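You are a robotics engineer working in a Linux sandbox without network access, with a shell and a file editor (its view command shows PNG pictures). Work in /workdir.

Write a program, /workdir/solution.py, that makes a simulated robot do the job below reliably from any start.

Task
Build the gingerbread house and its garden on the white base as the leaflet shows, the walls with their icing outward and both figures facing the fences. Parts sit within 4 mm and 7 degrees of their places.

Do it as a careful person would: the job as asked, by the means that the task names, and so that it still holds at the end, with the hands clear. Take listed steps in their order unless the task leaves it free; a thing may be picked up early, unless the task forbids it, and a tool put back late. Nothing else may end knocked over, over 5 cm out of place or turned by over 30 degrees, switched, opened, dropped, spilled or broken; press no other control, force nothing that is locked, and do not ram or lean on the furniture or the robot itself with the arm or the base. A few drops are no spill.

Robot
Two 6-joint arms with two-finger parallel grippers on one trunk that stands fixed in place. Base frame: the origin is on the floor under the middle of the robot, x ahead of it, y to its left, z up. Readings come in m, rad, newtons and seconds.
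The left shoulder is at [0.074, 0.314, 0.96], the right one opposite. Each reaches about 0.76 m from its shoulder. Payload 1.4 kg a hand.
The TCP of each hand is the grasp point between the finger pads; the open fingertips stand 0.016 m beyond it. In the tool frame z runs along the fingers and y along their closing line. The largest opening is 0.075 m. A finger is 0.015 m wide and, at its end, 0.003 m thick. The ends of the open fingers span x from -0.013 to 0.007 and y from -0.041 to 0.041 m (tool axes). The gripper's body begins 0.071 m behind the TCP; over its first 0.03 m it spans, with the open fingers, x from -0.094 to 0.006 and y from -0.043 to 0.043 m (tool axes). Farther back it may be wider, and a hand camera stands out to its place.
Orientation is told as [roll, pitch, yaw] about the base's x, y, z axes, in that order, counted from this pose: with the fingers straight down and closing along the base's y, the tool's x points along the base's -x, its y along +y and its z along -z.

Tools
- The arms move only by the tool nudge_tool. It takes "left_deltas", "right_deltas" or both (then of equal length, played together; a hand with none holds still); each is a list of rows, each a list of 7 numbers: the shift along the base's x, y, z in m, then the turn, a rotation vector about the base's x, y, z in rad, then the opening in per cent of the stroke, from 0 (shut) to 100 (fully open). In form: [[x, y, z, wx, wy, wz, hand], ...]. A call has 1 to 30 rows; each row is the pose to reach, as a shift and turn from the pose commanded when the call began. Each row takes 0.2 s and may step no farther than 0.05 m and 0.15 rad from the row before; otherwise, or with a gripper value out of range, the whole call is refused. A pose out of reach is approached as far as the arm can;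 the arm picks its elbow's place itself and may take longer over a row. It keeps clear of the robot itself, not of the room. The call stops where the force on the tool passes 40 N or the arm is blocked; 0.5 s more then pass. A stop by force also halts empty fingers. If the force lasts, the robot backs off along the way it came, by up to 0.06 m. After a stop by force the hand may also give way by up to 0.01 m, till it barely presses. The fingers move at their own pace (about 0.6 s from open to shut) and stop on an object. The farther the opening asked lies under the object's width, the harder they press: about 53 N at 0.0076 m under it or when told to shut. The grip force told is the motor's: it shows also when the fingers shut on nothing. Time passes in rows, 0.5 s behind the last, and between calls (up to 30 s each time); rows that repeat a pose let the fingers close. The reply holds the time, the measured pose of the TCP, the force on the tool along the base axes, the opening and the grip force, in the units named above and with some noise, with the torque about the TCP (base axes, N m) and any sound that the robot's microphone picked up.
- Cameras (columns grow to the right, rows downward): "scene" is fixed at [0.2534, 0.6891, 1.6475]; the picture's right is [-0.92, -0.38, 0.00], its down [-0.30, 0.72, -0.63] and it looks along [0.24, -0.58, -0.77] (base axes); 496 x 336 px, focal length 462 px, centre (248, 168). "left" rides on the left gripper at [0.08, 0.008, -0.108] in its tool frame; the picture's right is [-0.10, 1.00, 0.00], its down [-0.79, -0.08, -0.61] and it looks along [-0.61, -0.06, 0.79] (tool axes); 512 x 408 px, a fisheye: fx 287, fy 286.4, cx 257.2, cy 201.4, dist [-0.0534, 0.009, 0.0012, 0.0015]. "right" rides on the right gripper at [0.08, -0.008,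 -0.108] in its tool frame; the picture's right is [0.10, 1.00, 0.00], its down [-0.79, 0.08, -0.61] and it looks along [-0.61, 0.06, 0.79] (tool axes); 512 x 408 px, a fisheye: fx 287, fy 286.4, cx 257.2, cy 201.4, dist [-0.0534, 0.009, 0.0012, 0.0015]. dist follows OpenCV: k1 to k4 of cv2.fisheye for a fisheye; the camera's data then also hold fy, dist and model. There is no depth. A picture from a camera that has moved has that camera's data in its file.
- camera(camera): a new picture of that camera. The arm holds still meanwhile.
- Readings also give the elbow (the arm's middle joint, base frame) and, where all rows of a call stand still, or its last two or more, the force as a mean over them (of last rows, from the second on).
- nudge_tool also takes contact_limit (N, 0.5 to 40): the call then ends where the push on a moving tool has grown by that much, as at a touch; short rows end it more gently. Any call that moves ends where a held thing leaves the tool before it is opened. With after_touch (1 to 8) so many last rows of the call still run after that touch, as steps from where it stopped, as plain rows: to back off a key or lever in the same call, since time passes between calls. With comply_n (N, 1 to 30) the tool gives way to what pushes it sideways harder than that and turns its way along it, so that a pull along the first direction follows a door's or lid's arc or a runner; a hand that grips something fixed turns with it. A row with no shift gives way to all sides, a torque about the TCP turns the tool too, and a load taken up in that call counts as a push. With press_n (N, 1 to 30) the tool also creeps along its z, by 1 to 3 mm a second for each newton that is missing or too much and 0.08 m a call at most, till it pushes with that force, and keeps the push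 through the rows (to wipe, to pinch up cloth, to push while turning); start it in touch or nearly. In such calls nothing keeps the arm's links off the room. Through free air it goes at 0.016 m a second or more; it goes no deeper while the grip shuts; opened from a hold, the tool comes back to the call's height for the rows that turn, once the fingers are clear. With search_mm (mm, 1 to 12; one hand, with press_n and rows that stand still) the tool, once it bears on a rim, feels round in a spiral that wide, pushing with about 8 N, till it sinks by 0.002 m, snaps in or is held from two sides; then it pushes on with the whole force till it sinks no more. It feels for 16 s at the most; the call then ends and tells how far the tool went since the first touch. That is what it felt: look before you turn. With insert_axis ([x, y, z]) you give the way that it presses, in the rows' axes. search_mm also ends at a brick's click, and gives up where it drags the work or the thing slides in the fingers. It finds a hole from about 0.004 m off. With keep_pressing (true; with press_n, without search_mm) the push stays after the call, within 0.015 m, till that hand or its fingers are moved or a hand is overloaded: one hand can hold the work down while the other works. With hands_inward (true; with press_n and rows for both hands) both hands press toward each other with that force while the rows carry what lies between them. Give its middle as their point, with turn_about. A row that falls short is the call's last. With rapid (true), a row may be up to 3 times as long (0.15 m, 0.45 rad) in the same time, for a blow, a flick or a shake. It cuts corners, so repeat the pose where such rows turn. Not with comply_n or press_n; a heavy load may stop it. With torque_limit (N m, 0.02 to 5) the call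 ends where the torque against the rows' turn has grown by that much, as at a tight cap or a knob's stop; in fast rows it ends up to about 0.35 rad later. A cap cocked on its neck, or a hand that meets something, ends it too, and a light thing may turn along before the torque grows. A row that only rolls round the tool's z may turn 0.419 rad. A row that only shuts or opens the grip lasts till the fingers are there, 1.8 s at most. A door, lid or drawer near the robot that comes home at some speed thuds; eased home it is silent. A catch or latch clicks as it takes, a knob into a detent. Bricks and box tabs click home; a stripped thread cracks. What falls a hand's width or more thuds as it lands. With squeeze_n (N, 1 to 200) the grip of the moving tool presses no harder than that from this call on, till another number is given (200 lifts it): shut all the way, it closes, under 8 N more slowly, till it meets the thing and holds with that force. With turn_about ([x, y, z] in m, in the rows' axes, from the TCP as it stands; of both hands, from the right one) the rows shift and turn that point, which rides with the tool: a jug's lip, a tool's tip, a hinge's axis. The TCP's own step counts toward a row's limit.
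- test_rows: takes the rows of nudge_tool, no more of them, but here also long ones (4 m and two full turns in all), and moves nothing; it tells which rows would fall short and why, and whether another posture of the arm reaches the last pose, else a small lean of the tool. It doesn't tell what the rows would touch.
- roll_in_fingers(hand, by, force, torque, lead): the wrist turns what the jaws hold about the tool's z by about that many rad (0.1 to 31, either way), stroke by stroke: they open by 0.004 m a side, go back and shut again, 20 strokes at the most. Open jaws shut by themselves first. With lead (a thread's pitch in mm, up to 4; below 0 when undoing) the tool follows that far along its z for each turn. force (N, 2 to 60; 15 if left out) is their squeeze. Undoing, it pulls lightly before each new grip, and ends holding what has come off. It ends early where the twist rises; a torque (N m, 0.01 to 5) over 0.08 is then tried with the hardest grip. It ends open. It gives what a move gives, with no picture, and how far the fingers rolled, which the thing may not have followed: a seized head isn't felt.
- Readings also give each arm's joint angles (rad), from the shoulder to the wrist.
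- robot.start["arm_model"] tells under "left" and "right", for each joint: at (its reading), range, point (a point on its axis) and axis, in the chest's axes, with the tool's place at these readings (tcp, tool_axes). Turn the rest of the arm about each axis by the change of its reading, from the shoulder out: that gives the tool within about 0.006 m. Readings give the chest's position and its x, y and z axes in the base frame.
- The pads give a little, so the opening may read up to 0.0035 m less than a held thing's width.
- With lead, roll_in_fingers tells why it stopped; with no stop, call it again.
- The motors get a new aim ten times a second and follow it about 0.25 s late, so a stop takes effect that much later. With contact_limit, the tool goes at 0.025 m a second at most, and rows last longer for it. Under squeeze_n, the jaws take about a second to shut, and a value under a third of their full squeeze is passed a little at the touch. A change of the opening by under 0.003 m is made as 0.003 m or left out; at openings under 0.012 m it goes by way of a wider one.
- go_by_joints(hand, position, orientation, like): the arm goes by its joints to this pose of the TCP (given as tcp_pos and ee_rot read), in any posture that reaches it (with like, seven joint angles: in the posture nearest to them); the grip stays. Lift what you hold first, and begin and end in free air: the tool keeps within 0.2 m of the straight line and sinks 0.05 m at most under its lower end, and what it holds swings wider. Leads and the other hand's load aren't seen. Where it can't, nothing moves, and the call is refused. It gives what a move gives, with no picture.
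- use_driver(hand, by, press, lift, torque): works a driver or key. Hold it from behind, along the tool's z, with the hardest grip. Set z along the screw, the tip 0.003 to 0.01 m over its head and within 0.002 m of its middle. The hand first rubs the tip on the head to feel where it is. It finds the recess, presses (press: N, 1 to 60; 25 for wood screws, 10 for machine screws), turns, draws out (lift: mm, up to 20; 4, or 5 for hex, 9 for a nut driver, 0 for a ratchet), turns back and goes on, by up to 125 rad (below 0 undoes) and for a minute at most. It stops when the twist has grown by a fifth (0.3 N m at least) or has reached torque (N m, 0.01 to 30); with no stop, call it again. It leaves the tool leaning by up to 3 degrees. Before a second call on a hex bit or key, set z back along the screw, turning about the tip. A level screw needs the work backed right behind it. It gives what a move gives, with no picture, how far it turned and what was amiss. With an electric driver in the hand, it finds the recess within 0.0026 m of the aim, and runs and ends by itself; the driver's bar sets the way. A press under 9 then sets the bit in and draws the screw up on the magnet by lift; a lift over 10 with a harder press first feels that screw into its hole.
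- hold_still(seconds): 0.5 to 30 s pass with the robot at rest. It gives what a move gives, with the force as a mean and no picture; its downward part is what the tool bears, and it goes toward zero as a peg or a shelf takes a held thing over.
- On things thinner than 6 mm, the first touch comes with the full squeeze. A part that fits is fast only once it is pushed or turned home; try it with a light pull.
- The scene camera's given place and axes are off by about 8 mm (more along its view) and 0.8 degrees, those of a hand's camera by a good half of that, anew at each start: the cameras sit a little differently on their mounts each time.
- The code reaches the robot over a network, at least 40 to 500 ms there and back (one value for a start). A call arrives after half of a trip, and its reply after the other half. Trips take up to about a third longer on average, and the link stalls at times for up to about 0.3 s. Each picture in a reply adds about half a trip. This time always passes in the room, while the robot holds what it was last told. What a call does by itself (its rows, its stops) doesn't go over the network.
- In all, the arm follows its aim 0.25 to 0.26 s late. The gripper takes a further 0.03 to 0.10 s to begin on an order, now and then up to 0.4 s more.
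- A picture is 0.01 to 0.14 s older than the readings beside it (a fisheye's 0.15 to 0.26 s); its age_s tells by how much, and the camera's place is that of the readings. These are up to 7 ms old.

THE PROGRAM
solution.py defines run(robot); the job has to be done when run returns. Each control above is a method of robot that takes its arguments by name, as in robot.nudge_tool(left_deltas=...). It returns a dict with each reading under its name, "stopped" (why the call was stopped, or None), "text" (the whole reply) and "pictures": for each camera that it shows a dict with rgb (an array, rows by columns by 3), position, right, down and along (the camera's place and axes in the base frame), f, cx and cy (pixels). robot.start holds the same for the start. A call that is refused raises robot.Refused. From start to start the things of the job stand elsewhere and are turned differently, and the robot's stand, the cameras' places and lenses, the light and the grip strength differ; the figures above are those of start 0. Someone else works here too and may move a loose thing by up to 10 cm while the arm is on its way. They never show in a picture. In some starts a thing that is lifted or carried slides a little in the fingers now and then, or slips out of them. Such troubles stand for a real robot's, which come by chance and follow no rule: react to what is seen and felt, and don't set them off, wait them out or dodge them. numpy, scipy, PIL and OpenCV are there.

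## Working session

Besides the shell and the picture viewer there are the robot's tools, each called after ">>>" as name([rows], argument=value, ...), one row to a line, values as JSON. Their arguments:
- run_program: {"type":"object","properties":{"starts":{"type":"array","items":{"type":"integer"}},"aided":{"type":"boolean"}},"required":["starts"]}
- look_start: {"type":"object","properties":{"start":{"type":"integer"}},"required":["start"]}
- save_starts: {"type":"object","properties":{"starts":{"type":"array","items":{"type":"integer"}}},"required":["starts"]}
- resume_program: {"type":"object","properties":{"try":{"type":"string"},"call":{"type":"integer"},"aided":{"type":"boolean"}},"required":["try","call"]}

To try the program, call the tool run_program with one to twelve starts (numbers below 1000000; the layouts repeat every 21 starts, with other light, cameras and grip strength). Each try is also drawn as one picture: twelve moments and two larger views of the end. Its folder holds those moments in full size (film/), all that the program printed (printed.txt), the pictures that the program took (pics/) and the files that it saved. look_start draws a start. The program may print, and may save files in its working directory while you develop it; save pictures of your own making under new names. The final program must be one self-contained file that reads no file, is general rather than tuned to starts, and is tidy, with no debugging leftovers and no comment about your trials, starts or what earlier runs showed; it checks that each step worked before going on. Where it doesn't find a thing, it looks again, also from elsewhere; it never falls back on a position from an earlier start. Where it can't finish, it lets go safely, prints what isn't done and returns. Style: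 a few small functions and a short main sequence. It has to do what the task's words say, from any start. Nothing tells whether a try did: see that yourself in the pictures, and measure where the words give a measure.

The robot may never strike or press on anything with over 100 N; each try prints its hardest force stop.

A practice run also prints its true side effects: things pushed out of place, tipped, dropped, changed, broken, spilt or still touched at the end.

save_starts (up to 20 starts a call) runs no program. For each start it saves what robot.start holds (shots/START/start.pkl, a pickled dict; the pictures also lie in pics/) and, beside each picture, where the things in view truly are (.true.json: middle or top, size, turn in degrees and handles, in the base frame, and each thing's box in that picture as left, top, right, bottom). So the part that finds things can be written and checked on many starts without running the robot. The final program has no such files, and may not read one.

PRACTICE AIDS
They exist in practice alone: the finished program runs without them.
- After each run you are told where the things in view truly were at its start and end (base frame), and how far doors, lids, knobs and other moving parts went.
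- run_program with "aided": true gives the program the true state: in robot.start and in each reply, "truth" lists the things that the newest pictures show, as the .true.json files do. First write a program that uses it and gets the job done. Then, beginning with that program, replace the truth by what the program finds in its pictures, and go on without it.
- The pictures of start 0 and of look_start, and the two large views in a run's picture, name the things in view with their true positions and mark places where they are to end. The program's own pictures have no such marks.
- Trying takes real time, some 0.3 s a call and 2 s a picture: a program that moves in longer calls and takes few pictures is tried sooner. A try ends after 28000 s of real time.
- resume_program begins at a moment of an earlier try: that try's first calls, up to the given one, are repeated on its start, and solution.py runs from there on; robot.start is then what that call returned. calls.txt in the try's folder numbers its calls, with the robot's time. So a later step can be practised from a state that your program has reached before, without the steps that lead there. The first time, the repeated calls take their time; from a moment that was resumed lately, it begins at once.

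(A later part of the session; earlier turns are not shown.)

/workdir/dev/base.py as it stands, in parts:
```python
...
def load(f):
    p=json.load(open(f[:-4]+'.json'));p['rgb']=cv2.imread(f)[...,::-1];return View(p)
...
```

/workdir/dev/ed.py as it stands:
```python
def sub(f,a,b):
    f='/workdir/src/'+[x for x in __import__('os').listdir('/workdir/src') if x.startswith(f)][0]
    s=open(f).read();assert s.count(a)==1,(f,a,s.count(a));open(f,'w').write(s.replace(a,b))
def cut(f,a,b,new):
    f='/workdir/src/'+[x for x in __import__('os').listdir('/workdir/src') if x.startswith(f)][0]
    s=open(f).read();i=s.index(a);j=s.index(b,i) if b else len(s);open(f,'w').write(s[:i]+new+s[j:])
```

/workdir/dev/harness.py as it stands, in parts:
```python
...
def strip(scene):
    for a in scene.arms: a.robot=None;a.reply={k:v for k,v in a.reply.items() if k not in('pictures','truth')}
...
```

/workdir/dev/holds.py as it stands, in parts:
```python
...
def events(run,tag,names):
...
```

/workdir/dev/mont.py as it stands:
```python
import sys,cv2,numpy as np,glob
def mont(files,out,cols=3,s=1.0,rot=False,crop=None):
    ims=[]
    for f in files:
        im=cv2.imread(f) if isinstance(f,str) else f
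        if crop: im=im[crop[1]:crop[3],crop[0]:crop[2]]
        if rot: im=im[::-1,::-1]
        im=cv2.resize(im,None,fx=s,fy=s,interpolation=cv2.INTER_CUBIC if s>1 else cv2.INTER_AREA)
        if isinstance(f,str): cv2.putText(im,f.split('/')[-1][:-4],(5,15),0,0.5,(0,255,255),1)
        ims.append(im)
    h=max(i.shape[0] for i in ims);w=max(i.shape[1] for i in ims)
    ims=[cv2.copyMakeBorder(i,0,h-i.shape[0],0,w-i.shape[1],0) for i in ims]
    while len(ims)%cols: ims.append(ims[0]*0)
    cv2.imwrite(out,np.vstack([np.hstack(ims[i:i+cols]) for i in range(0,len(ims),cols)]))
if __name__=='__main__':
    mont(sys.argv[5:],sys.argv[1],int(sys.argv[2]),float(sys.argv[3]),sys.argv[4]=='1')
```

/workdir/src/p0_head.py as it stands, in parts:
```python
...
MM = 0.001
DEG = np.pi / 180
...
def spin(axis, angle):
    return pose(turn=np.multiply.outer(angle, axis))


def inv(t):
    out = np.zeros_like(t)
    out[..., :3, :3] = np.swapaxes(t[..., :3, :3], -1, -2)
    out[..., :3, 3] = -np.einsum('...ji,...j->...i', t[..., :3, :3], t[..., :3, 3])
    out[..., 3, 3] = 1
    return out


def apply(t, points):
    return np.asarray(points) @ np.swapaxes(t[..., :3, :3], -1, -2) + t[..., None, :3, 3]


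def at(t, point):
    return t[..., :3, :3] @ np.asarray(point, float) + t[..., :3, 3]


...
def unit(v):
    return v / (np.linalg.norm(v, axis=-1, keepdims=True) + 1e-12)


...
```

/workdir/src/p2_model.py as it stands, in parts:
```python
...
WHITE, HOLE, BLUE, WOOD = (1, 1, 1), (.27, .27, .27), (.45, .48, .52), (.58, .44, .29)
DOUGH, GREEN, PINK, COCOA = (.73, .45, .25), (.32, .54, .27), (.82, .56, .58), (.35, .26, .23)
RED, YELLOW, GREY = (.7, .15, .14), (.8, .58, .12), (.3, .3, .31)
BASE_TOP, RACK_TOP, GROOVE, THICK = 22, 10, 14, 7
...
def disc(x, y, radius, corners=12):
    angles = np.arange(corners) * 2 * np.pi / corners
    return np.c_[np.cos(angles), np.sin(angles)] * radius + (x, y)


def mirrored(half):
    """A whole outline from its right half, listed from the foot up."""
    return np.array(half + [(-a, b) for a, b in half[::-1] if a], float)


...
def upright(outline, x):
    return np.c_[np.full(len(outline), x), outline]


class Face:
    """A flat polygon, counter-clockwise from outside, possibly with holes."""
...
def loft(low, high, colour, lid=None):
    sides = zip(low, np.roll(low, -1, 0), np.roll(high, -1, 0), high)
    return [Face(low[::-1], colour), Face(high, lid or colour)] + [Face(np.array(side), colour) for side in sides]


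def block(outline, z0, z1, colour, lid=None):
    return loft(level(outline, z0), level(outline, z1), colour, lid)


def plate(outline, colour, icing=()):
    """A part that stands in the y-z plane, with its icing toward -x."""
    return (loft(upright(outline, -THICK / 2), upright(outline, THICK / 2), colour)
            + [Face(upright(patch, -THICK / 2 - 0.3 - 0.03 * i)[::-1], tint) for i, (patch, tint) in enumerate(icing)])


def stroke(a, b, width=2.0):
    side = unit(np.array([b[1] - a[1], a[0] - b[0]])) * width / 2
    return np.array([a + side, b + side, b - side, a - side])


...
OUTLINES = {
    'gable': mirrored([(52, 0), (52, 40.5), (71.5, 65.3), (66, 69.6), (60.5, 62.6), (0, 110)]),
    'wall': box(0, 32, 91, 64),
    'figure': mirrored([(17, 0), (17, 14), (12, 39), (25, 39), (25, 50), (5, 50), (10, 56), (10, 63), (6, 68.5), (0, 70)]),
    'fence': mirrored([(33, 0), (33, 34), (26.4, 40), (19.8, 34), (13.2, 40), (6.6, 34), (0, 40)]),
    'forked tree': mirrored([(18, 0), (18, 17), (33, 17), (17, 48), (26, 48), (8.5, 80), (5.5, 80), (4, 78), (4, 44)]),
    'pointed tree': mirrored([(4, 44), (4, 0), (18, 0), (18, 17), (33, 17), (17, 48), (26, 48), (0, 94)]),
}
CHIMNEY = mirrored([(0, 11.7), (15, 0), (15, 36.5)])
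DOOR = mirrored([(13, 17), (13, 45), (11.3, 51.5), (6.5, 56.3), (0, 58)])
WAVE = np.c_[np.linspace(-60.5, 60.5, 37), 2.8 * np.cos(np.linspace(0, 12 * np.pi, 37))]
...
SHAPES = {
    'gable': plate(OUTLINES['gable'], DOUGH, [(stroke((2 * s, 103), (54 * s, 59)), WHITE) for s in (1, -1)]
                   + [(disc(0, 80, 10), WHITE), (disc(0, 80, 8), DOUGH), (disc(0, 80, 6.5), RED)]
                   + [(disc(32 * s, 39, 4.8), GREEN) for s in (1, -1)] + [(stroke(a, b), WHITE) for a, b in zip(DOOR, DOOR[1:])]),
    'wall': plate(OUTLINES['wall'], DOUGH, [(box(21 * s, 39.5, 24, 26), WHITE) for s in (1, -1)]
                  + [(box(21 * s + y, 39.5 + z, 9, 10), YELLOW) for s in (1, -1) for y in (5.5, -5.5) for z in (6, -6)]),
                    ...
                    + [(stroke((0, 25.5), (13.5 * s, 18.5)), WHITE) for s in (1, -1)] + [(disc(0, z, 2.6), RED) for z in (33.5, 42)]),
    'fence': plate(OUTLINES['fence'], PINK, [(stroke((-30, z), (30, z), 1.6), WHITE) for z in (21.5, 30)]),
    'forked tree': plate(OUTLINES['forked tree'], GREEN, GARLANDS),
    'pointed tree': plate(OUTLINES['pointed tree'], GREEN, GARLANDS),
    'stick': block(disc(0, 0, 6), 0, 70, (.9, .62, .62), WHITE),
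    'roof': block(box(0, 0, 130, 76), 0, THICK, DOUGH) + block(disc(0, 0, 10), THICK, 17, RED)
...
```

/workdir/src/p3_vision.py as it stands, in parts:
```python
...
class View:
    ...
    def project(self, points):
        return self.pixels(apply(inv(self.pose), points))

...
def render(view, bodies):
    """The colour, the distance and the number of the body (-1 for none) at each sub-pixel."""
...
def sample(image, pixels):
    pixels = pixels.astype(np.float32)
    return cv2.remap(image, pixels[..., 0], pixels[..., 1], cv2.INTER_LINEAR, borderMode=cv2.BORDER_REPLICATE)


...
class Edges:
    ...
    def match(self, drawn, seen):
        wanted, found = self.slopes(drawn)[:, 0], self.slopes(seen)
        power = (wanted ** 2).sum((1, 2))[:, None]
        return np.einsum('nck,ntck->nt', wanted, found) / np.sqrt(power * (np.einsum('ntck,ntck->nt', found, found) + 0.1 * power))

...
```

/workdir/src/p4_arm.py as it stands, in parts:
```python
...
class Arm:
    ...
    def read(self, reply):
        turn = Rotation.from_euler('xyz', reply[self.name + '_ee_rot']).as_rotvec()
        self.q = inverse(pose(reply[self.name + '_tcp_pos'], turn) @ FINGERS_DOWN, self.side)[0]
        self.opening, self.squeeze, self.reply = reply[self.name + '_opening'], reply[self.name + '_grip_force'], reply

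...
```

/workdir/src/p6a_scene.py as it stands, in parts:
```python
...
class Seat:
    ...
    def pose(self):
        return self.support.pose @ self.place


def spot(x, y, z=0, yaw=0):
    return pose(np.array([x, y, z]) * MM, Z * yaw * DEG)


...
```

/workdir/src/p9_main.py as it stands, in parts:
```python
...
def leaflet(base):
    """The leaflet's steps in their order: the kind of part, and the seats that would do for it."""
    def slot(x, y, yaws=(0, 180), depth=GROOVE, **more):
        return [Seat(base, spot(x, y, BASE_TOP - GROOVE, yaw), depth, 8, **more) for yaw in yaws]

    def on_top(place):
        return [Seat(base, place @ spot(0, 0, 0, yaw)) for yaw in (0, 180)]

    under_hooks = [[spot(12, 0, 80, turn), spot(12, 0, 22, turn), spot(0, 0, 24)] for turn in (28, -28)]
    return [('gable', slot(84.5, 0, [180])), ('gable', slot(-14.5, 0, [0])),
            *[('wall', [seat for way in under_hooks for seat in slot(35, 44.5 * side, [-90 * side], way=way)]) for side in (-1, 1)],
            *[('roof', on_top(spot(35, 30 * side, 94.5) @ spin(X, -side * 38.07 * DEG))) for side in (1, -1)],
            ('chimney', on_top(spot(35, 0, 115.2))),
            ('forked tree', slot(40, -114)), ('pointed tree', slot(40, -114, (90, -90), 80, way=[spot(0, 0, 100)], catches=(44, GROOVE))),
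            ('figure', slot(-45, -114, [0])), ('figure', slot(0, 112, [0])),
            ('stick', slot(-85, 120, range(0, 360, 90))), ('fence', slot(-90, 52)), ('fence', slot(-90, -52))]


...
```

```bash
cd /workdir; cat tmp/e3.py tmp/e2.py dev/holds.py dev/base.py; python3 - <<'E'
import json,glob
f=glob.glob('shots/0/**/*scene*.true.json',recursive=True)[0]
t=json.load(open(f));t=t.get('things',t) if isinstance(t,dict) else t
for a in t: print(a['name'],a['size'],a['centre'])
E
```

```text
exec(open('/workdir/dev/holds.py').read())
acc={};last=None
for r,n,part,V,B,c,tilt,lg in events('036','hold',['gable']):
    if last==r and n-ln<12 or tilt>10: continue
    last,ln=r,n;part.pose=pose(Z*(c-at(lg,(0,0,.055)))[2])@lg;v=V[-1];P=part.pose;s=np.sign((inv(P)@v.pose)[0,3])
    if abs(unit((inv(P)@v.pose)[:3,3]-(0,0,.055))[0])<0.55: continue
    A,Bz=np.meshgrid(np.arange(-80,80,.2),np.arange(118,-6,-.2));pts=apply(P,np.dstack([0*A+s*3.7,A,Bz])*MM)
    uv=v.project(pts);_,dep,own=render(v,[part]+[b for b in B[2:] if b is not part]+v.masks);im=sample(v.rgb,uv)
    ok=sample((own[::2,::2]<=0).astype(np.float32),uv)>.9;im=im/np.median(im[350:500,300:500][ok[350:500,300:500]].sum(-1)) if ok[350:500,300:500].any() else None
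    if im is None: continue
    a=acc.setdefault(s,[0,0,0]);a[0]=a[0]+im*ok[...,None];a[1]=a[1]+ok[...,None]*1.;a[2]+=1
ims=[]
for s,a in acc.items():
    im=np.clip(a[0]/np.maximum(a[1],1)*330,0,255).astype(np.uint8)[...,::-1].copy();ov=im.copy()
    for f in SHAPES['gable']:
        if f.normal[0]*s>.9: cc=f.corners[0];cv2.polylines(ov,[np.round(np.c_[cc[:,1]+80,118-cc[:,2]]*5).astype(np.int32)],True,(0,255,0),1)
    ims.append(cv2.addWeighted(im,.4,ov,.6,0));print(s,a[2])
cv2.imwrite('/workdir/tmp/m.png',np.hstack(ims))
exec(open('/workdir/dev/holds.py').read())
out=collections.defaultdict(list);last=None
for r,n,part,V,B,c,tilt,logged_ in events('036','hold',sys.argv[1:]):
    if last==r and n-ln<6: continue
    last,ln=r,n;pads=V[0].masks[0].pose@pose(Z*PAD)
    for _ in range(2): s=refine(V,B,part,loose([part],pads,(2,.7,2),(.6,3,.6)),(10,4))
    icing=(inv(part.pose)@V[-1].pose)[0,3]<0
    if s>.35: out[part.name,icing].append(((part.middle-c)[2]*1e3,s))
for k,v in out.items(): v=np.array(v);print(k,len(v),'z %.2f sd %.2f share %.2f'%(np.median(v[:,0]),v[:,0].std(),np.median(v[:,1])))
# events of a run: (start, n, tag, part index, views, bodies, true centre, true tilt, logged pose)
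exec(open('/workdir/dev/off.py').read())
import re
def events(run,tag,names):
    for d in sorted(glob.glob('/workdir/runs/%s*'%run.replace('_','_start'))):
        r=d.split('/')[-1].replace('start','');SH,files,LOG=logged(r);cur=None;seen=set()
        for l in open(d+'/out.txt'):
            m=re.match(r'\[(\d+)\] ([a-z][a-z ]+) \[',l)
            if m: cur=m[2]
            h=re.match(r'\[(\d+)\]   %s .*est-true \[(.*?)\].*tilt \d+/(\d+)'%tag,l)
            if not h or cur not in names: continue
            n=int(h[1]);X_=[x for x in SH if x[0]==n]
            if not X_: continue
            k=2 if n-1 in files and not any(x[0]==n-1 for x in SH) else 1
            ns=list(range(n-k+1,n+1));first=X_[:k];last=X_[-1]
            if k==1 and tag=='placed': ns=[n-2 if n-2 in files else n-3,n];first=[[x for x in SH if x[0]==ns[0]][0],X_[0]]
            V=[]
            for m_,x in zip(ns,first):
                v=load(files[m_]);v.pose=x[1];v.masks=[Body('h',f,p) for f,p in zip(HANDS,x[3])];V.append(v)
            B=[Body(a,FACES[a],p) for a,p in first[-1][2]];moved=[np.abs(p-q).max()*(a==cur) for (a,p),(_,q) in zip(first[-1][2],last[2])];i=int(np.argmax(moved))
            L=Body(cur,FACES[cur],last[2][i][1])
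            yield r,n,B[i],V,B,L.middle-np.array(h[2].split(),float)*MM,int(h[3]),L.pose
def refine(V,B,part,freedom,reaches):
    good,total=fit(V,B+[Body('table',TABLE,B[0].pose)],[],[freedom],reaches)[1][part];return good/(total+10)
import sys,pickle,json,glob,os,time
for f in [os.path.basename(f)[:-3] for f in sorted(glob.glob("/workdir/src/p*.py"))]: exec(compile(open(f'/workdir/src/{f}.py').read().replace('        self.colour = np.array(colour, np.float32)','        self.colour = np.array(colour, np.float32);self.corners=[corners,*holes]'),f,'exec'))
sys.path.insert(0,'/workdir/dev')
from mont import mont
np.set_printoptions(precision=1,suppress=True,linewidth=200)
def toolof(r,n): return pose(r[n+'_tcp_pos'],Rotation.from_euler('xyz',r[n+'_ee_rot']).as_rotvec())@FINGERS_DOWN
ORG={0:(.61,.05),1:(.51,-.1),2:(.46,-.1),3:(.56,-.05),4:(.56,-.05),5:(.61,0),6:(.46,-.05),7:(.46,-.05),8:(.56,0),9:(.61,-.1),10:(.56,-.05),11:(.46,0),12:(.56,-.05),13:(.61,.05),14:(.51,0),15:(.51,.1),16:(.61,0),17:(.56,0),18:(.51,-.05),19:(.51,-.1)}
MOUNT={'left':pose(np.array([79.9,7.7,-106.75])*MM,np.array([-496.7,-547.4,1601.8])*MM),'right':pose(np.array([79.9,-7.2,-106.7])*MM,np.array([-533.8,-483.7,1415.2])*MM)}
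def load(f):
    p=json.load(open(f[:-4]+'.json'));p['rgb']=cv2.imread(f)[...,::-1];return View(p)
def kit(start):
    K=pose((*ORG[start%21],0.752))
    return [Body('board',BOARD,K),Body('base',BASE,K)]+[Body(k,SHAPES[k],K@pose((x*MM,y*MM,0))) for k,x,y in RACKED]
def overlay(view,bodies,s=2,rot=True,gain=1.0):
    c,d,o=render(view,bodies)
    im=cv2.resize(np.clip(view.rgb*180*gain,0,255).astype(np.uint8),None,fx=s,fy=s,interpolation=cv2.INTER_CUBIC)
    c=cv2.resize(c,im.shape[1::-1],interpolation=cv2.INTER_NEAREST)
    e=np.zeros(im.shape[:2],bool);e[:,:-1]|=abs(np.diff(c,axis=1)).sum(2)>0.03;e[:-1]|=abs(np.diff(c,axis=0)).sum(2)>0.03
    im[e]=im[e]*0.4+np.array((0,255,255))*0.6
    im=im[...,::-1]
    return np.ascontiguousarray(im[::-1,::-1] if rot and view.dist is not None else im)
def rect(view,o,a,b,ra,rb,res,step=10):
    A,B=np.meshgrid(np.arange(ra[0],ra[1],res),np.arange(rb[0],rb[1],res))
    P=np.array(o)+(A[...,None]*np.array(a)+B[...,None]*np.array(b))*MM
    uv=view.project(P.reshape(-1,3)).reshape(*A.shape,2).astype(np.float32)
    im=np.clip(cv2.remap(view.rgb*180,uv[...,0],uv[...,1],cv2.INTER_CUBIC),0,255).astype(np.uint8)[...,::-1].copy();ov=im.copy()
    for v in np.arange(np.ceil(ra[0]/step)*step,ra[1],step):
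        x=int(round((v-ra[0])/res));cv2.line(ov,(x,0),(x,im.shape[0]),(255,255,0),1);cv2.putText(im,'%d'%v,(x+2,12),0,0.38,(255,255,255),1)
    for v in np.arange(np.ceil(rb[0]/step)*step,rb[1],step):
        y=int(round((v-rb[0])/res));cv2.line(ov,(0,y),(im.shape[1],y),(255,255,0),1);cv2.putText(im,'%d'%v,(2,y-2),0,0.38,(255,255,255),1)
    return cv2.addWeighted(im,0.75,ov,0.25,0)
def scatter(x,y,c=None,size=(300,220),title=''):
    im=np.full((size[1],size[0],3),255,np.uint8);x=np.array(x,float);y=np.array(y,float)
    x0,x1,y0,y1=x.min(),x.max()+1e-9,y.min(),y.max()+1e-9
    for i in range(len(x)):
        cv2.circle(im,(int(15+(x[i]-x0)/(x1-x0)*(size[0]-30)),int(size[1]-20-(y[i]-y0)/(y1-y0)*(size[1]-40))),3,(0,0,255) if c is not None and c[i]>0 else (255,0,0),-1)
    cv2.putText(im,'%s y %.1f..%.1f'%(title,y0,y1),(4,12),0,0.42,(0,0,0),1);cv2.putText(im,'x %.2f..%.2f'%(x0,x1),(4,size[1]-4),0,0.42,(0,0,0),1);cv2.rectangle(im,(0,0),(size[0]-1,size[1]-1),(0,0,0))
    return im
gingerbread gable [0.143, 0.007, 0.11] [0.685, 0.295, 0.807]
gingerbread wall [0.091, 0.007, 0.064] [0.575, 0.295, 0.784]
gingerbread roof panel [0.076, 0.13, 0.024] [0.555, -0.172, 0.764]
gingerbread figure [0.05, 0.007, 0.07] [0.46, 0.337, 0.787]
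wafer fence [0.066, 0.007, 0.04] [0.43, 0.105, 0.772]
gingerbread gable [0.143, 0.007, 0.11] [0.63, 0.295, 0.807]
gingerbread wall [0.091, 0.007, 0.064] [0.52, 0.295, 0.784]
gingerbread roof panel [0.076, 0.13, 0.024] [0.72, -0.196, 0.764]
gingerbread figure [0.05, 0.007, 0.07] [0.46, 0.253, 0.787]
wafer fence [0.066, 0.007, 0.04] [0.43, -0.005, 0.772]
chocolate chimney [0.03, 0.026, 0.04] [0.469, 0.076, 0.772]
forked tree half [0.066, 0.007, 0.08] [0.43, -0.115, 0.792]
pointed tree half [0.066, 0.007, 0.094] [0.43, -0.218, 0.799]
peppermint stick [0.012, 0.012, 0.07] [0.5, -0.235, 0.787]
```

```bash
cd /workdir; cp -r src tmp/src_v2; python3 - <<'E'
import sys;sys.path.insert(0,'dev')
from ed import *
sub('p2',"mirrored([(52, 0), (52, 40.5), (71.5, 65.3), (66, 69.6), (60.5, 62.6), (0, 110)])","mirrored([(52, 0), (52, 40.5), (71.5, 63.7), (66, 68.3), (59.4, 60.4), (0, 110)])")
sub('p2',"(stroke((2 * s, 103), (54 * s, 59)), WHITE)","(stroke((2 * s, 101.7), (54 * s, 57.6)), WHITE)")
sub('p2',"[(disc(0, 80, 10), WHITE), (disc(0, 80, 8), DOUGH), (disc(0, 80, 6.5), RED)]","[(disc(0, 78.8, 10), WHITE), (disc(0, 78.8, 8), DOUGH), (disc(0, 78.8, 6.5), RED)]")
sub('p2',"disc(32 * s, 39, 4.8)","disc(32 * s, 38, 4.8)")
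sub('p2',"mirrored([(13, 17), (13, 45), (11.3, 51.5), (6.5, 56.3), (0, 58)])","mirrored([(13, 17), (13, 44.5), (11.3, 51), (6.5, 55.8), (0, 57.5)])")
E
time python3 tmp/e3.py
```

```text
-1.0 39
1.0 15
real	0m12.905s
user	0m11.996s
sys	0m0.930s
```

View /workdir/tmp/m.png

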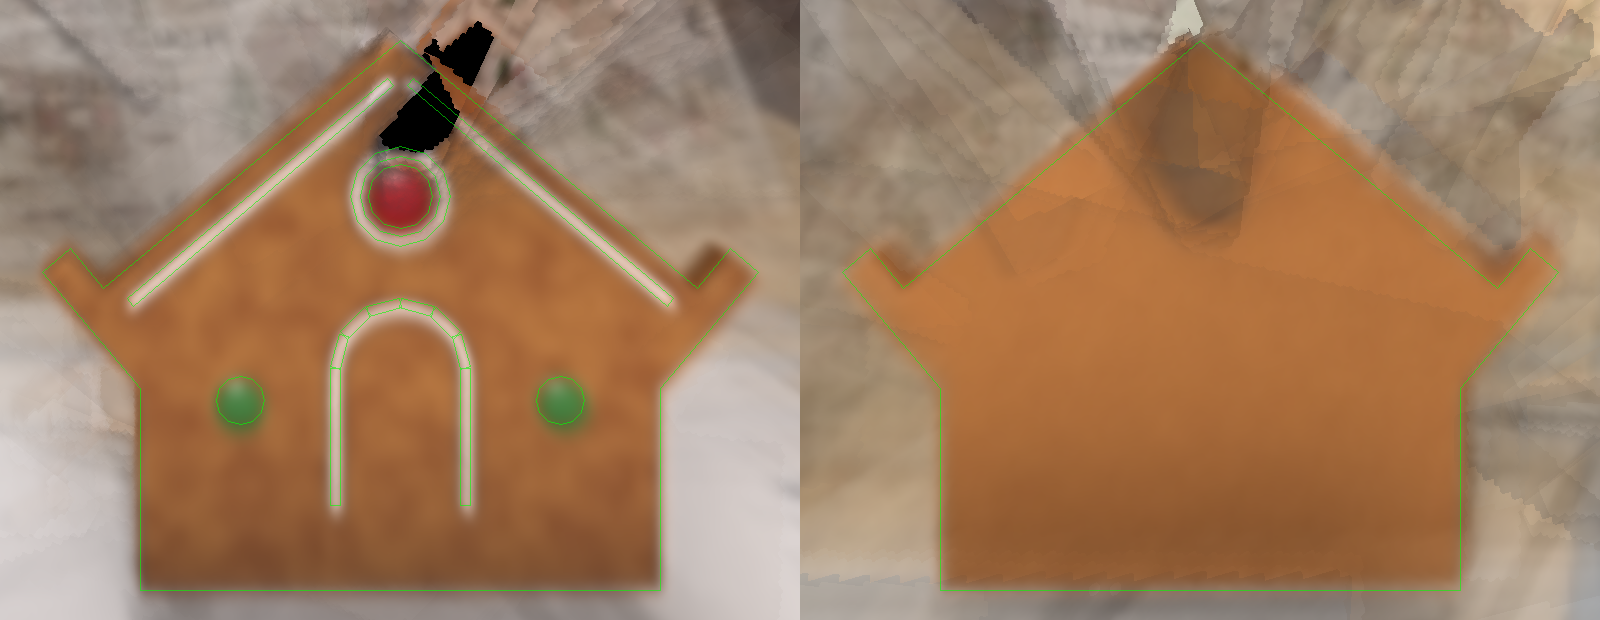

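```bash
cd /workdir; for s in 211 213 217 218 219 229; do grep -A400 -m1 '\] roof \[' runs/036_start$s/out.txt | grep -e '\] [a-z ]* \[.*cam' -e placed | cut -c1-140 | awk '/roof|chimney/{t=($0 ~ /\[ *35\./);n=$2;next} /\] [a-z]/{t=0} t{print n,$0}'; done; python3 - <<'E'
import re,glob,json
for d in sorted(glob.glob('/workdir/runs/036_start21[137]')):
    import os;print(os.listdir(d)[:3],[f for f in os.listdir(d) if not f.startswith('ck')])
    break
E
```

```text
['ck_71.pkl', 'ck_288.pkl', 'ck_247.pkl'] ['film', 'calls.txt', 'solution.py', 'printed.txt', 'out.txt', 'pics', 'log.pkl', 'film.png']
```

```bash
cd /workdir; cat > dev/legs.py <<'E'
# usage: legs.py run kind [tags]  ; the log lines of the legs of one kind
import sys,glob,re
tags=sys.argv[3].split(',') if len(sys.argv)>3 else ['placed']
for d in sorted(glob.glob('/workdir/runs/%s*'%sys.argv[1].replace('_','_start'))):
    cur=None
    for l in open(d+'/out.txt'):
        m=re.match(r'\[\d+\] ([a-z][a-z ]+) \[',l)
        if m:
            cur=m[1];head=l
            if cur in sys.argv[2].split(',') and 'leg' in tags: print(d[-3:],l.strip())
        elif cur in sys.argv[2].split(',') and any(re.match(r'\[\d+\] +'+t,l) for t in tags): print(d[-3:],cur[:4],head.split('to')[-1].strip(),re.sub(r' +',' ',l.strip())[:150])
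E
python3 dev/legs.py 036 roof,chimney | grep '\[ *35'
```

```text
210 roof [35. 30.] [324] placed 0.82 off 0.25 [ 0.1 -0.9 -1.8] [1.8 0.1 0.1] | est-true [-1.4 11. -0.2] yaw 0.1 tilt 40/40
210 chim [35.  0.] [418] placed 0.69 off 0.45 [ 1.5 0.8 -0.2] [-0.1 0.4 -0.9] | est-true [-0.2 9.4 -0.2] yaw 0.2 tilt 0/0
210 chim [35.  0.] [441] placed 0.08 off 0.28 [-0.5 -0.9 0.4] [-0.1 -0.2 -0.3] | est-true [ 1.7 9. 93.6] yaw -0.2 tilt 0/0
210 chim [35.  0.] [446] placed 0.07 off 2.94 [-9.8 -7. 0.8] [0.5 1.3 3.9] | est-true [10.4 15.8 94. ] yaw 4.0 tilt 1/0
211 roof [35. 30.] [312] placed 0.84 off 0.36 [ 0.3 1.5 -1.4] [-2.5 0.4 -0.3] | est-true [ 0.9 1.6 -0.5] yaw -2.3 tilt 41/40
211 roof [ 35. -30.] [336] placed 0.90 off 0.47 [ 1.9 -1.1 -2.3] [ 2.2 -0.1 -0.2] | est-true [-0.3 1.9 -0.9] yaw -2.0 tilt 40/40
211 chim [35.  0.] [360] placed 0.72 off 1.14 [4.6 0.1 1.4] [-0.7 -0.7 0.3] | est-true [0.2 0.4 0.6] yaw -1.7 tilt 1/0
211 chim [35.  0.] [365] placed 0.77 off 1.30 [5.6 0. 0.3] [-1.2 -1.4 -0.4] | est-true [ 1.3 0.5 -0.5] yaw -2.4 tilt 2/0
211 chim [35.  0.] [392] placed 0.72 off 0.48 [-0.8 0.8 1.4] [-0.2 -0.7 0.3] | est-true [-0.9 2.1 0.6] yaw -1.5 tilt 1/0
213 roof [35. 30.] [489] placed 0.90 off 0.50 [-2. 0.7 -1.4] [-1.9 -0. -0.4] | est-true [6.5 4. 0.1] yaw 0.3 tilt 40/40
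213 roof [ 35. -30.] [513] placed 0.83 off 0.33 [ 1.3 0.7 -1.2] [-1.8 0.2 -0. ] | est-true [5.9 3.6 0.3] yaw 0.6 tilt 40/40
213 chim [35.  0.] [540] placed 0.73 off 0.25 [0.1 0.4 1. ] [ 0.5 0.1 -0.4] | est-true [ 6.9 3. -0.8] yaw 0.2 tilt 0/0
217 roof [35. 30.] [203] placed 0.75 off 0.29 [-0.1 1.2 -2.1] [-2. -0.4 -0. ] | est-true [ 1.3 -8.3 -0.7] yaw 0.7 tilt 40/40
217 roof [ 35. -30.] [226] placed 0.83 off 0.33 [ 1. -0.8 -1.6] [2.3 0.2 0.2] | est-true [ 1.4 -5.9 -0.1] yaw 0.9 tilt 40/40
217 chim [35.  0.] [249] placed 0.74 off 0.80 [3.3 0.2 1. ] [ 0.7 -0.9 0.9] | est-true [ 1.2 -6.7 0.2] yaw 1.2 tilt 1/0
217 chim [35.  0.] [254] placed 0.64 off 0.80 [3.2 0.6 1.3] [ 1.7 -1. 0.1] | est-true [ 0.8 -6.6 0.5] yaw 0.6 tilt 2/0
217 chim [35.  0.] [277] placed 0.63 off 0.41 [-0.4 0.9 1.1] [-0.4 -0.6 0.6] | est-true [ 0.8 -6.4 0.3] yaw 0.9 tilt 1/1
218 roof [35. 30.] [265] placed 0.83 off 0.35 [ 0.6 -0.5 -1.5] [2.4 0. 0.3] | est-true [-7.2 -1.1 0.1] yaw -1.0 tilt 40/40
218 roof [ 35. -30.] [288] placed 0.81 off 0.38 [-1.6 -1.1 -1.7] [1.7 0.3 0.2] | est-true [-7. -0.4 -0.3] yaw -0.8 tilt 40/40
218 chim [35.  0.] [336] placed 0.57 off 0.32 [-0.1 0.1 1.2] [-0.4 1.3 -0.6] | est-true [-7.6 -0.9 0.4] yaw -0.9 tilt 1/1
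224 roof [35. 30.] [251] placed 0.91 off 0.27 [-0.1 1.5 -1.4] [-1.9 0.2 0.1] | est-true [ 8.1 -1.9 -0.3] yaw 0.3 tilt 40/40
224 roof [ 35. -30.] [278] placed 0.92 off 0.40 [ 1.5 -0.6 -2. ] [ 2.1 0.2 -0.3] | est-true [ 8.7 -0.3 -0.3] yaw 0.4 tilt 40/40
```

```bash
cd /workdir; python3 dev/legs.py 036_211 chimney leg,hold,hover,home,placed | cut -c1-150 | head -8;  python3 dev/legs.py 036_217 chimney leg,hold,hover,home,placed | cut -c1-150| head -8; python3 dev/legs.py 036_224 chimney leg,hold,hover,home,placed | cut -c1-150| sed -n 6,20p
```

```text
211 [336] chimney [ 0.  0. 25.] r c3.8 tilt 23 camup lean 0/0 open 46/46 to [35.  0.]
211 chim [35.  0.] [351] hold 0.42 0.37 7.8 N [ 0. -1.9 0.7] [-1.6 0. 0. ] | est-true [-0.2 0.7 0.6] yaw -1.8 tilt 2/1
211 chim [35.  0.] [355] hold 0.48 8.0 N [ 0.1 -1.9 1.2] [-1.6 0. 0. ] | est-true [-0.2 1.5 1.2] yaw -2.1 tilt 0/1
211 chim [35.  0.] [355] hover [1.9 1.2 6. ] [ 0. -0.1 -0.2]
211 chim [35.  0.] [356] home [3.5 0.9 1.5] [ 0.5 -0.6 -0.4]
211 chim [35.  0.] [360] placed 0.72 off 1.14 [4.6 0.1 1.4] [-0.7 -0.7 0.3] | est-true [0.2 0.4 0.6] yaw -1.7 tilt 1/0
211 chim [35.  0.] [365] placed 0.77 off 1.30 [5.6 0. 0.3] [-1.2 -1.4 -0.4] | est-true [ 1.3 0.5 -0.5] yaw -2.4 tilt 2/0
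211 [365] chimney [ 0.  0. 25.] r c3.4 tilt 23 camdn lean 0/0 open 50/50 to [35.  0.]
217 [226] chimney [ 0.  0. 25.] r c4.0 tilt 31 camdn lean 0/0 open 52/46 to [35.  0.]
217 chim [35.  0.] [239] hold 0.51 15.5 N [-0.4 3.3 -0.2] [ 0.5 0. -0. ] | est-true [ 1.1 -5.9 -0.3] yaw -0.4 tilt 0/1
217 chim [35.  0.] [244] hold 0.52 16.0 N [-0.5 3.5 -0.3] [ 0.2 0.1 -0. ] | est-true [ 1.8 -5.9 -0.4] yaw 0.3 tilt 0/1
217 chim [35.  0.] [244] hover [ 0.6 -0. 6.4] [-0.5 0.1 -0.1]
217 chim [35.  0.] [245] home [2. 1.5 5.9] [-0.2 -0.5 -0.1]
217 chim [35.  0.] [249] placed 0.74 off 0.80 [3.3 0.2 1. ] [ 0.7 -0.9 0.9] | est-true [ 1.2 -6.7 0.2] yaw 1.2 tilt 1/0
217 chim [35.  0.] [254] placed 0.64 off 0.80 [3.2 0.6 1.3] [ 1.7 -1. 0.1] | est-true [ 0.8 -6.6 0.5] yaw 0.6 tilt 2/0
217 [254] chimney [ 0.  0. 25.] r c3.1 tilt 20 camdn lean 0/0 open 50/50 to [35.  0.]
224 chim [ -36. -296.] [302] placed 0.74 off 0.32 [-0.3 -0.4 1. ] [ 0.2 -1. -0.1] | est-true [ 9.9 -3.4 1. ] yaw 0.4 tilt 1/0
224 [302] chimney [ 0.  0. 25.] r c3.4 tilt 36 camdn lean 0/0 open 50/50 to [35.  0.]
224 chim [35.  0.] [316] hold 0.07 0.07 7.2 N [-0.8 0.2 -2. ] [ 0. -0.4 -0. ] | est-true [ 3.2 -0.6 20. ] yaw 0.6 tilt 0/4
224 chim [35.  0.] [321] hold 0.06 0.02 7.3 N [-1.1 0.3 -2.6] [ 0. -0.8 -0. ] | est-true [ 0.6 -0.2 18.2] yaw -0.0 tilt 3/1
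224 chim [35.  0.] [321] hover [ 7. 1.4 18. ] [ 0.9 -2.4 -0.4]
224 chim [35.  0.] [326] hold 0.12 0.31 7.1 N [ 8.6 -0.8 -19.3] [ -0.7 -11.2 -0.4] | est-true [ 7. -0.6 1.2] yaw 0.0 tilt 11/0
224 chim [35.  0.] [326] hover [13.6 1.7 0.4] [ 0.2 -11.5 -0.4]
224 chim [35.  0.] [331] hold 0.33 0.36 7.4 N [ 10.5 -1.1 -17.1] [ 0. -11.4 -0.1] | est-true [ 8.3 -0.1 0.2] yaw 0.2 tilt 2/2
224 chim [35.  0.] [331] hover [-11.8 -2.8 -1. ] [1.5 0.8 0.7]
224 chim [35.  0.] [336] hold 0.32 0.29 8.4 N [ 10.6 -0.7 -16. ] [ 0.1 -11.4 -0.2] | est-true [ 4.3 -6.5 -17.1] yaw -0.6 tilt 3/2
224 chim [35.  0.] [336] hover [-15.9 -10. -17.3] [-1.7 2.4 0.1]
224 chim [35.  0.] [341] hold 0.29 0.31 7.9 N [ 9.5 0.4 -15.1] [ 2.2 -11.1 -0.1] | est-true [ 8.5 -0.3 1. ] yaw -0.5 tilt 3/4
224 chim [35.  0.] [341] hover [-12.6 -3.5 0.8] [ 2.7 0.6 -0. ]
224 chim [35.  0.] [346] hold 0.32 0.33 8.5 N [ 10.6 0.9 -14.9] [ 2.6 -16. 0.6] | est-true [7. 0.2 0.4] yaw 0.4 tilt 6/2
224 chim [35.  0.] [346] hover [-11.1 -3.2 0.3] [ 1.9 -5.4 1. ]
```

```bash
cd /workdir; cat dev/pair.py dev/off.py; python3 dev/pair.py 036_224 chimney 50 4 315 316 325 326
```

```text
# usage: pair.py run size scale n... ; crops round the held/last fitted part in each logged view (raw | overlay)
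exec(open('/workdir/dev/off.py').read())
SH,files,LOG=logged(sys.argv[1]);name=sys.argv[2];half=int(sys.argv[3]);s=float(sys.argv[4]);ims=[]
for n in map(int,sys.argv[5:]):
    v=view_of(SH,files,n);ps=[b for b in v.bodies if b.name==name];c=min(ps,key=lambda b:np.linalg.norm(b.middle-v.masks[0].pose[:3,3])) if len(ps)>1 else ps[0]
    u=v.project(c.middle[None])[0];g=min(2.2,0.8/np.percentile(v.rgb,80))
    for B in ([],v.bodies+v.masks):
        im=cv2.getRectSubPix(overlay(v,B,s,rot=False,gain=g),(int(2*half*s),)*2,tuple(map(float,(u+.5)*s)))[::-1,::-1].copy();cv2.putText(im,str(n),(5,18),0,0.6,(0,255,255),2);ims.append(im)
mont(ims,'/workdir/tmp/m.png',4)
# offline helpers: scene from a checkpoint, placed views from the log
exec(open('/workdir/dev/base.py').read())
FACES=dict(SHAPES,board=BOARD,base=BASE,table=TABLE)
class Un(pickle.Unpickler):
    def persistent_load(s,p): return None if p=='spy' else globals()[p[1:]] if p[0]=='c' else FACES[p[1:]]
def folder(run): return glob.glob('/workdir/runs/'+run.replace('_','_start'))[0]
def scene_of(run,n=None):
    fs=sorted(glob.glob(folder(run)+'/ck_*.pkl'),key=lambda f:int(f.split('_')[-1][:-4]));f=fs[0] if n is None else [x for x in fs if int(x.split('_')[-1][:-4])<=n][-1]
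    S=Un(open(f,'rb')).load()
    for b in S.parts+[S.board,S.base]: b.points=outline_points(b.faces);b.mishaps=0
    return S
def logged(run):
    run=folder(run);SH,LOG=pickle.load(open(run+'/log.pkl','rb'))
    calls=[int(l.split()[0]) for l in open(run+'/calls.txt') if l.strip().endswith('camera')]
    pics=sorted([f for f in glob.glob(run+'/pics/*.png') if not os.path.basename(f).startswith('000')],key=lambda f:int(os.path.basename(f).split('_')[0]))
    return SH,dict(zip(calls[::-1],pics[::-1])),LOG
HANDS=[PALM]+FINGERS+[PALM]+FINGERS+[CAMERA]+[CUBE]*8
def view_of(SH,files,n):
    v=load(files[n]);c=[x for x in SH if x[0] in(n,n+1)];c=[x for x in c if x[0]==n] or c
    d=[np.linalg.norm(x[1][:3,3]-v.pose[:3,3]) for x in c];x=[x for x,e in zip(c,d) if e<min(d)+0.01][-1]
    v.pose=x[1];v.masks=[Body('h',f,p) for f,p in zip(HANDS,x[3])];v.bodies=[Body(k,FACES[k],p) for k,p in x[2] if k in FACES];return v
def note(tag,t=None,part=None): print('  ',tag,'' if t is None else '%s %s'%(t[:3,3]*1e3,rotvec(t)/DEG))
def scene_at(run,n):
    class R: pass
    r=R();r.start=pickle.load(open('/workdir/shots/0/start.pkl','rb'));S=Scene(r);SH,files,LOG=logged(run);x=[x for x in SH if x[0]<=n][-1]
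    for b,(k,p) in zip([S.board,S.base]+S.parts,x[2]): b.pose=p
    return S,SH,files
```

View /workdir/tmp/m.png

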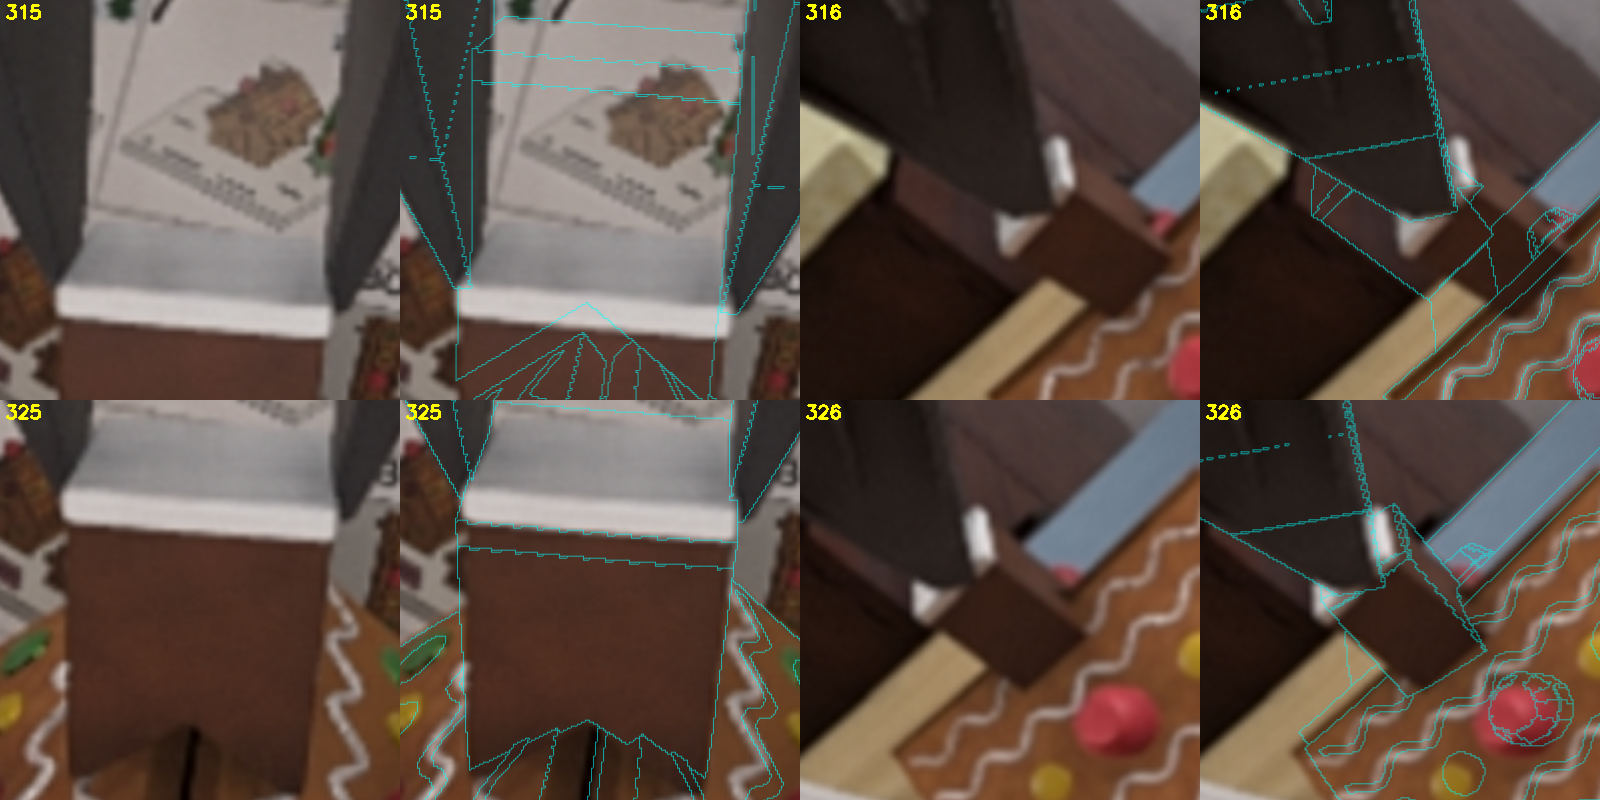

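```bash
cd /workdir; python3 - <<'E'
import sys;sys.path.insert(0,'dev')
from ed import *
# ---- model
sub('p2',"(.35, .26, .23)","(.38, .25, .21)")
sub('p2','''def plate(outline, colour, icing=()):
    """A part that stands in the y-z plane, with its icing toward -x."""
    return (loft(upright(outline, -THICK / 2), upright(outline, THICK / 2), colour)
            + [Face(upright(patch, -THICK / 2 - 0.3 - 0.03 * i)[::-1], tint) for i, (patch, tint) in enumerate(icing)])
''','''def plate(outline, colour, icing, sides=(-1,)):
    """A part that stands in the y-z plane, with its icing toward -x or on both sides."""
    return (loft(upright(outline, -THICK / 2), upright(outline, THICK / 2), colour)
            + [Face(upright(patch, side * (THICK / 2 + 0.4 + 0.03 * i))[::side], tint) for i, (patch, tint) in enumerate(icing) for side in sides])
''')
sub('p2',"mirrored([(33, 0), (33, 34), (26.4, 40), (19.8, 34), (13.2, 40), (6.6, 34), (0, 40)])","mirrored([(33, 0), (33, 33), (26.4, 39.5), (19.8, 33), (13.2, 39.5), (6.6, 33), (0, 39.5)])")
sub('p2',"WHITE) for z in (21.5, 30)]),","WHITE) for z in (21, 29.6)], (-1, 1)),")
sub('p2',"block(disc(0, 0, 6), 0, 70, (.9, .62, .62), WHITE),","[face for i, (low, high) in enumerate(zip(RINGS, RINGS[1:])) for face in block(disc(0, 0, 6), low, high, (WHITE, RED)[i % 2])],")
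sub('p2',"CHIMNEY = ","RINGS = [0, *range(8, 63, 6), 70]\nCHIMNEY = ")
sub('p2',"mirrored([(18, 0), (18, 17), (33, 17), (17, 48), (26, 48), (8.5, 80), (5.5, 80), (4, 78), (4, 44)])","mirrored([(18, 0), (18, 17), (32.5, 17), (16.4, 48), (25.4, 48), (8, 80), (5.5, 80), (4, 78), (4, 44)])")
sub('p2',"(18, 17), (33, 17), (17, 48), (26, 48), (0, 94)])","(18, 17), (32.5, 17), (16.4, 48), (25.4, 48), (0, 93.5)])")
sub('p9',"spot(35, 30 * side, 94.5) @ spin(X, -side * 38.07 * DEG)","spot(35, 30.5 * side, 92.5) @ spin(X, -side * 40 * DEG)")
sub('p9',"spot(35, 0, 115.2)","spot(35, 0, 116)")
E
cat > tmp/e4.py <<'E'
# averaged rectified faces of a plate: e4.py name
exec(open('/workdir/dev/holds.py').read())
name=sys.argv[1];acc={};last=None;O=OUTLINES[name];H=O[:,1].max();W=O[:,0].max()+6;k=8
for r,n,part,V,B,c,tilt,lg in events('036','hold',[name]):
    if last==r and n-ln<6 or tilt>10: continue
    last,ln=r,n;part.pose=pose(Z*(c-at(lg,(0,0,round(H)/2*MM)))[2])@lg;v=V[-1];P=part.pose;s=np.sign((inv(P)@v.pose)[0,3])
    if abs(unit((inv(P)@v.pose)[:3,3]-(0,0,H/2*MM))[0])<0.55: continue
    A,Bz=np.meshgrid(np.arange(-W,W,1/k),np.arange(H+6,-4,-1/k));pts=apply(P,np.dstack([0*A+s*3.7,A,Bz])*MM)
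    uv=v.project(pts);_,dep,own=render(v,[part]+[b for b in B[2:] if b is not part]+v.masks);im=sample(v.rgb,uv)
    o=sample(own[::2,::2].astype(np.float32),uv);ok=o<=0.1;m=abs(o)<.1
    if m.sum()<100: continue
    im=im/np.median(im[m].sum(-1))
    a=acc.setdefault(s,[0,0,0]);a[0]=a[0]+im*ok[...,None];a[1]=a[1]+ok[...,None]*1.;a[2]+=1
ims=[]
for s,a in acc.items():
    im=np.clip(a[0]/np.maximum(a[1],1)*300,0,255).astype(np.uint8)[...,::-1].copy();ov=im.copy()
    for f in SHAPES[name]:
        if f.normal[0]*s>.9: cc=f.corners[0];cv2.polylines(ov,[np.round(np.c_[cc[:,1]+W,H+6-cc[:,2]]*k).astype(np.int32)],True,(255,255,0),1)
    ims.append(cv2.addWeighted(im,.4,ov,.6,0));print(s,a[2])
cv2.imwrite('/workdir/tmp/%s.png'%sys.argv[2],np.hstack(ims))
E
python3 tmp/e4.py figure m1 & python3 tmp/e4.py fence m2; wait; python3 -c "
import cv2,numpy as np
a,b=cv2.imread('/workdir/tmp/m1.png'),cv2.imread('/workdir/tmp/m2.png');w=max(a.shape[1],b.shape[1])
cv2.imwrite('/workdir/tmp/m.png',np.vstack([np.pad(x,((0,0),(0,w-x.shape[1]),(0,0))) for x in(a,b)]))"
```

```text
-1.0 23
-1.0 24
```

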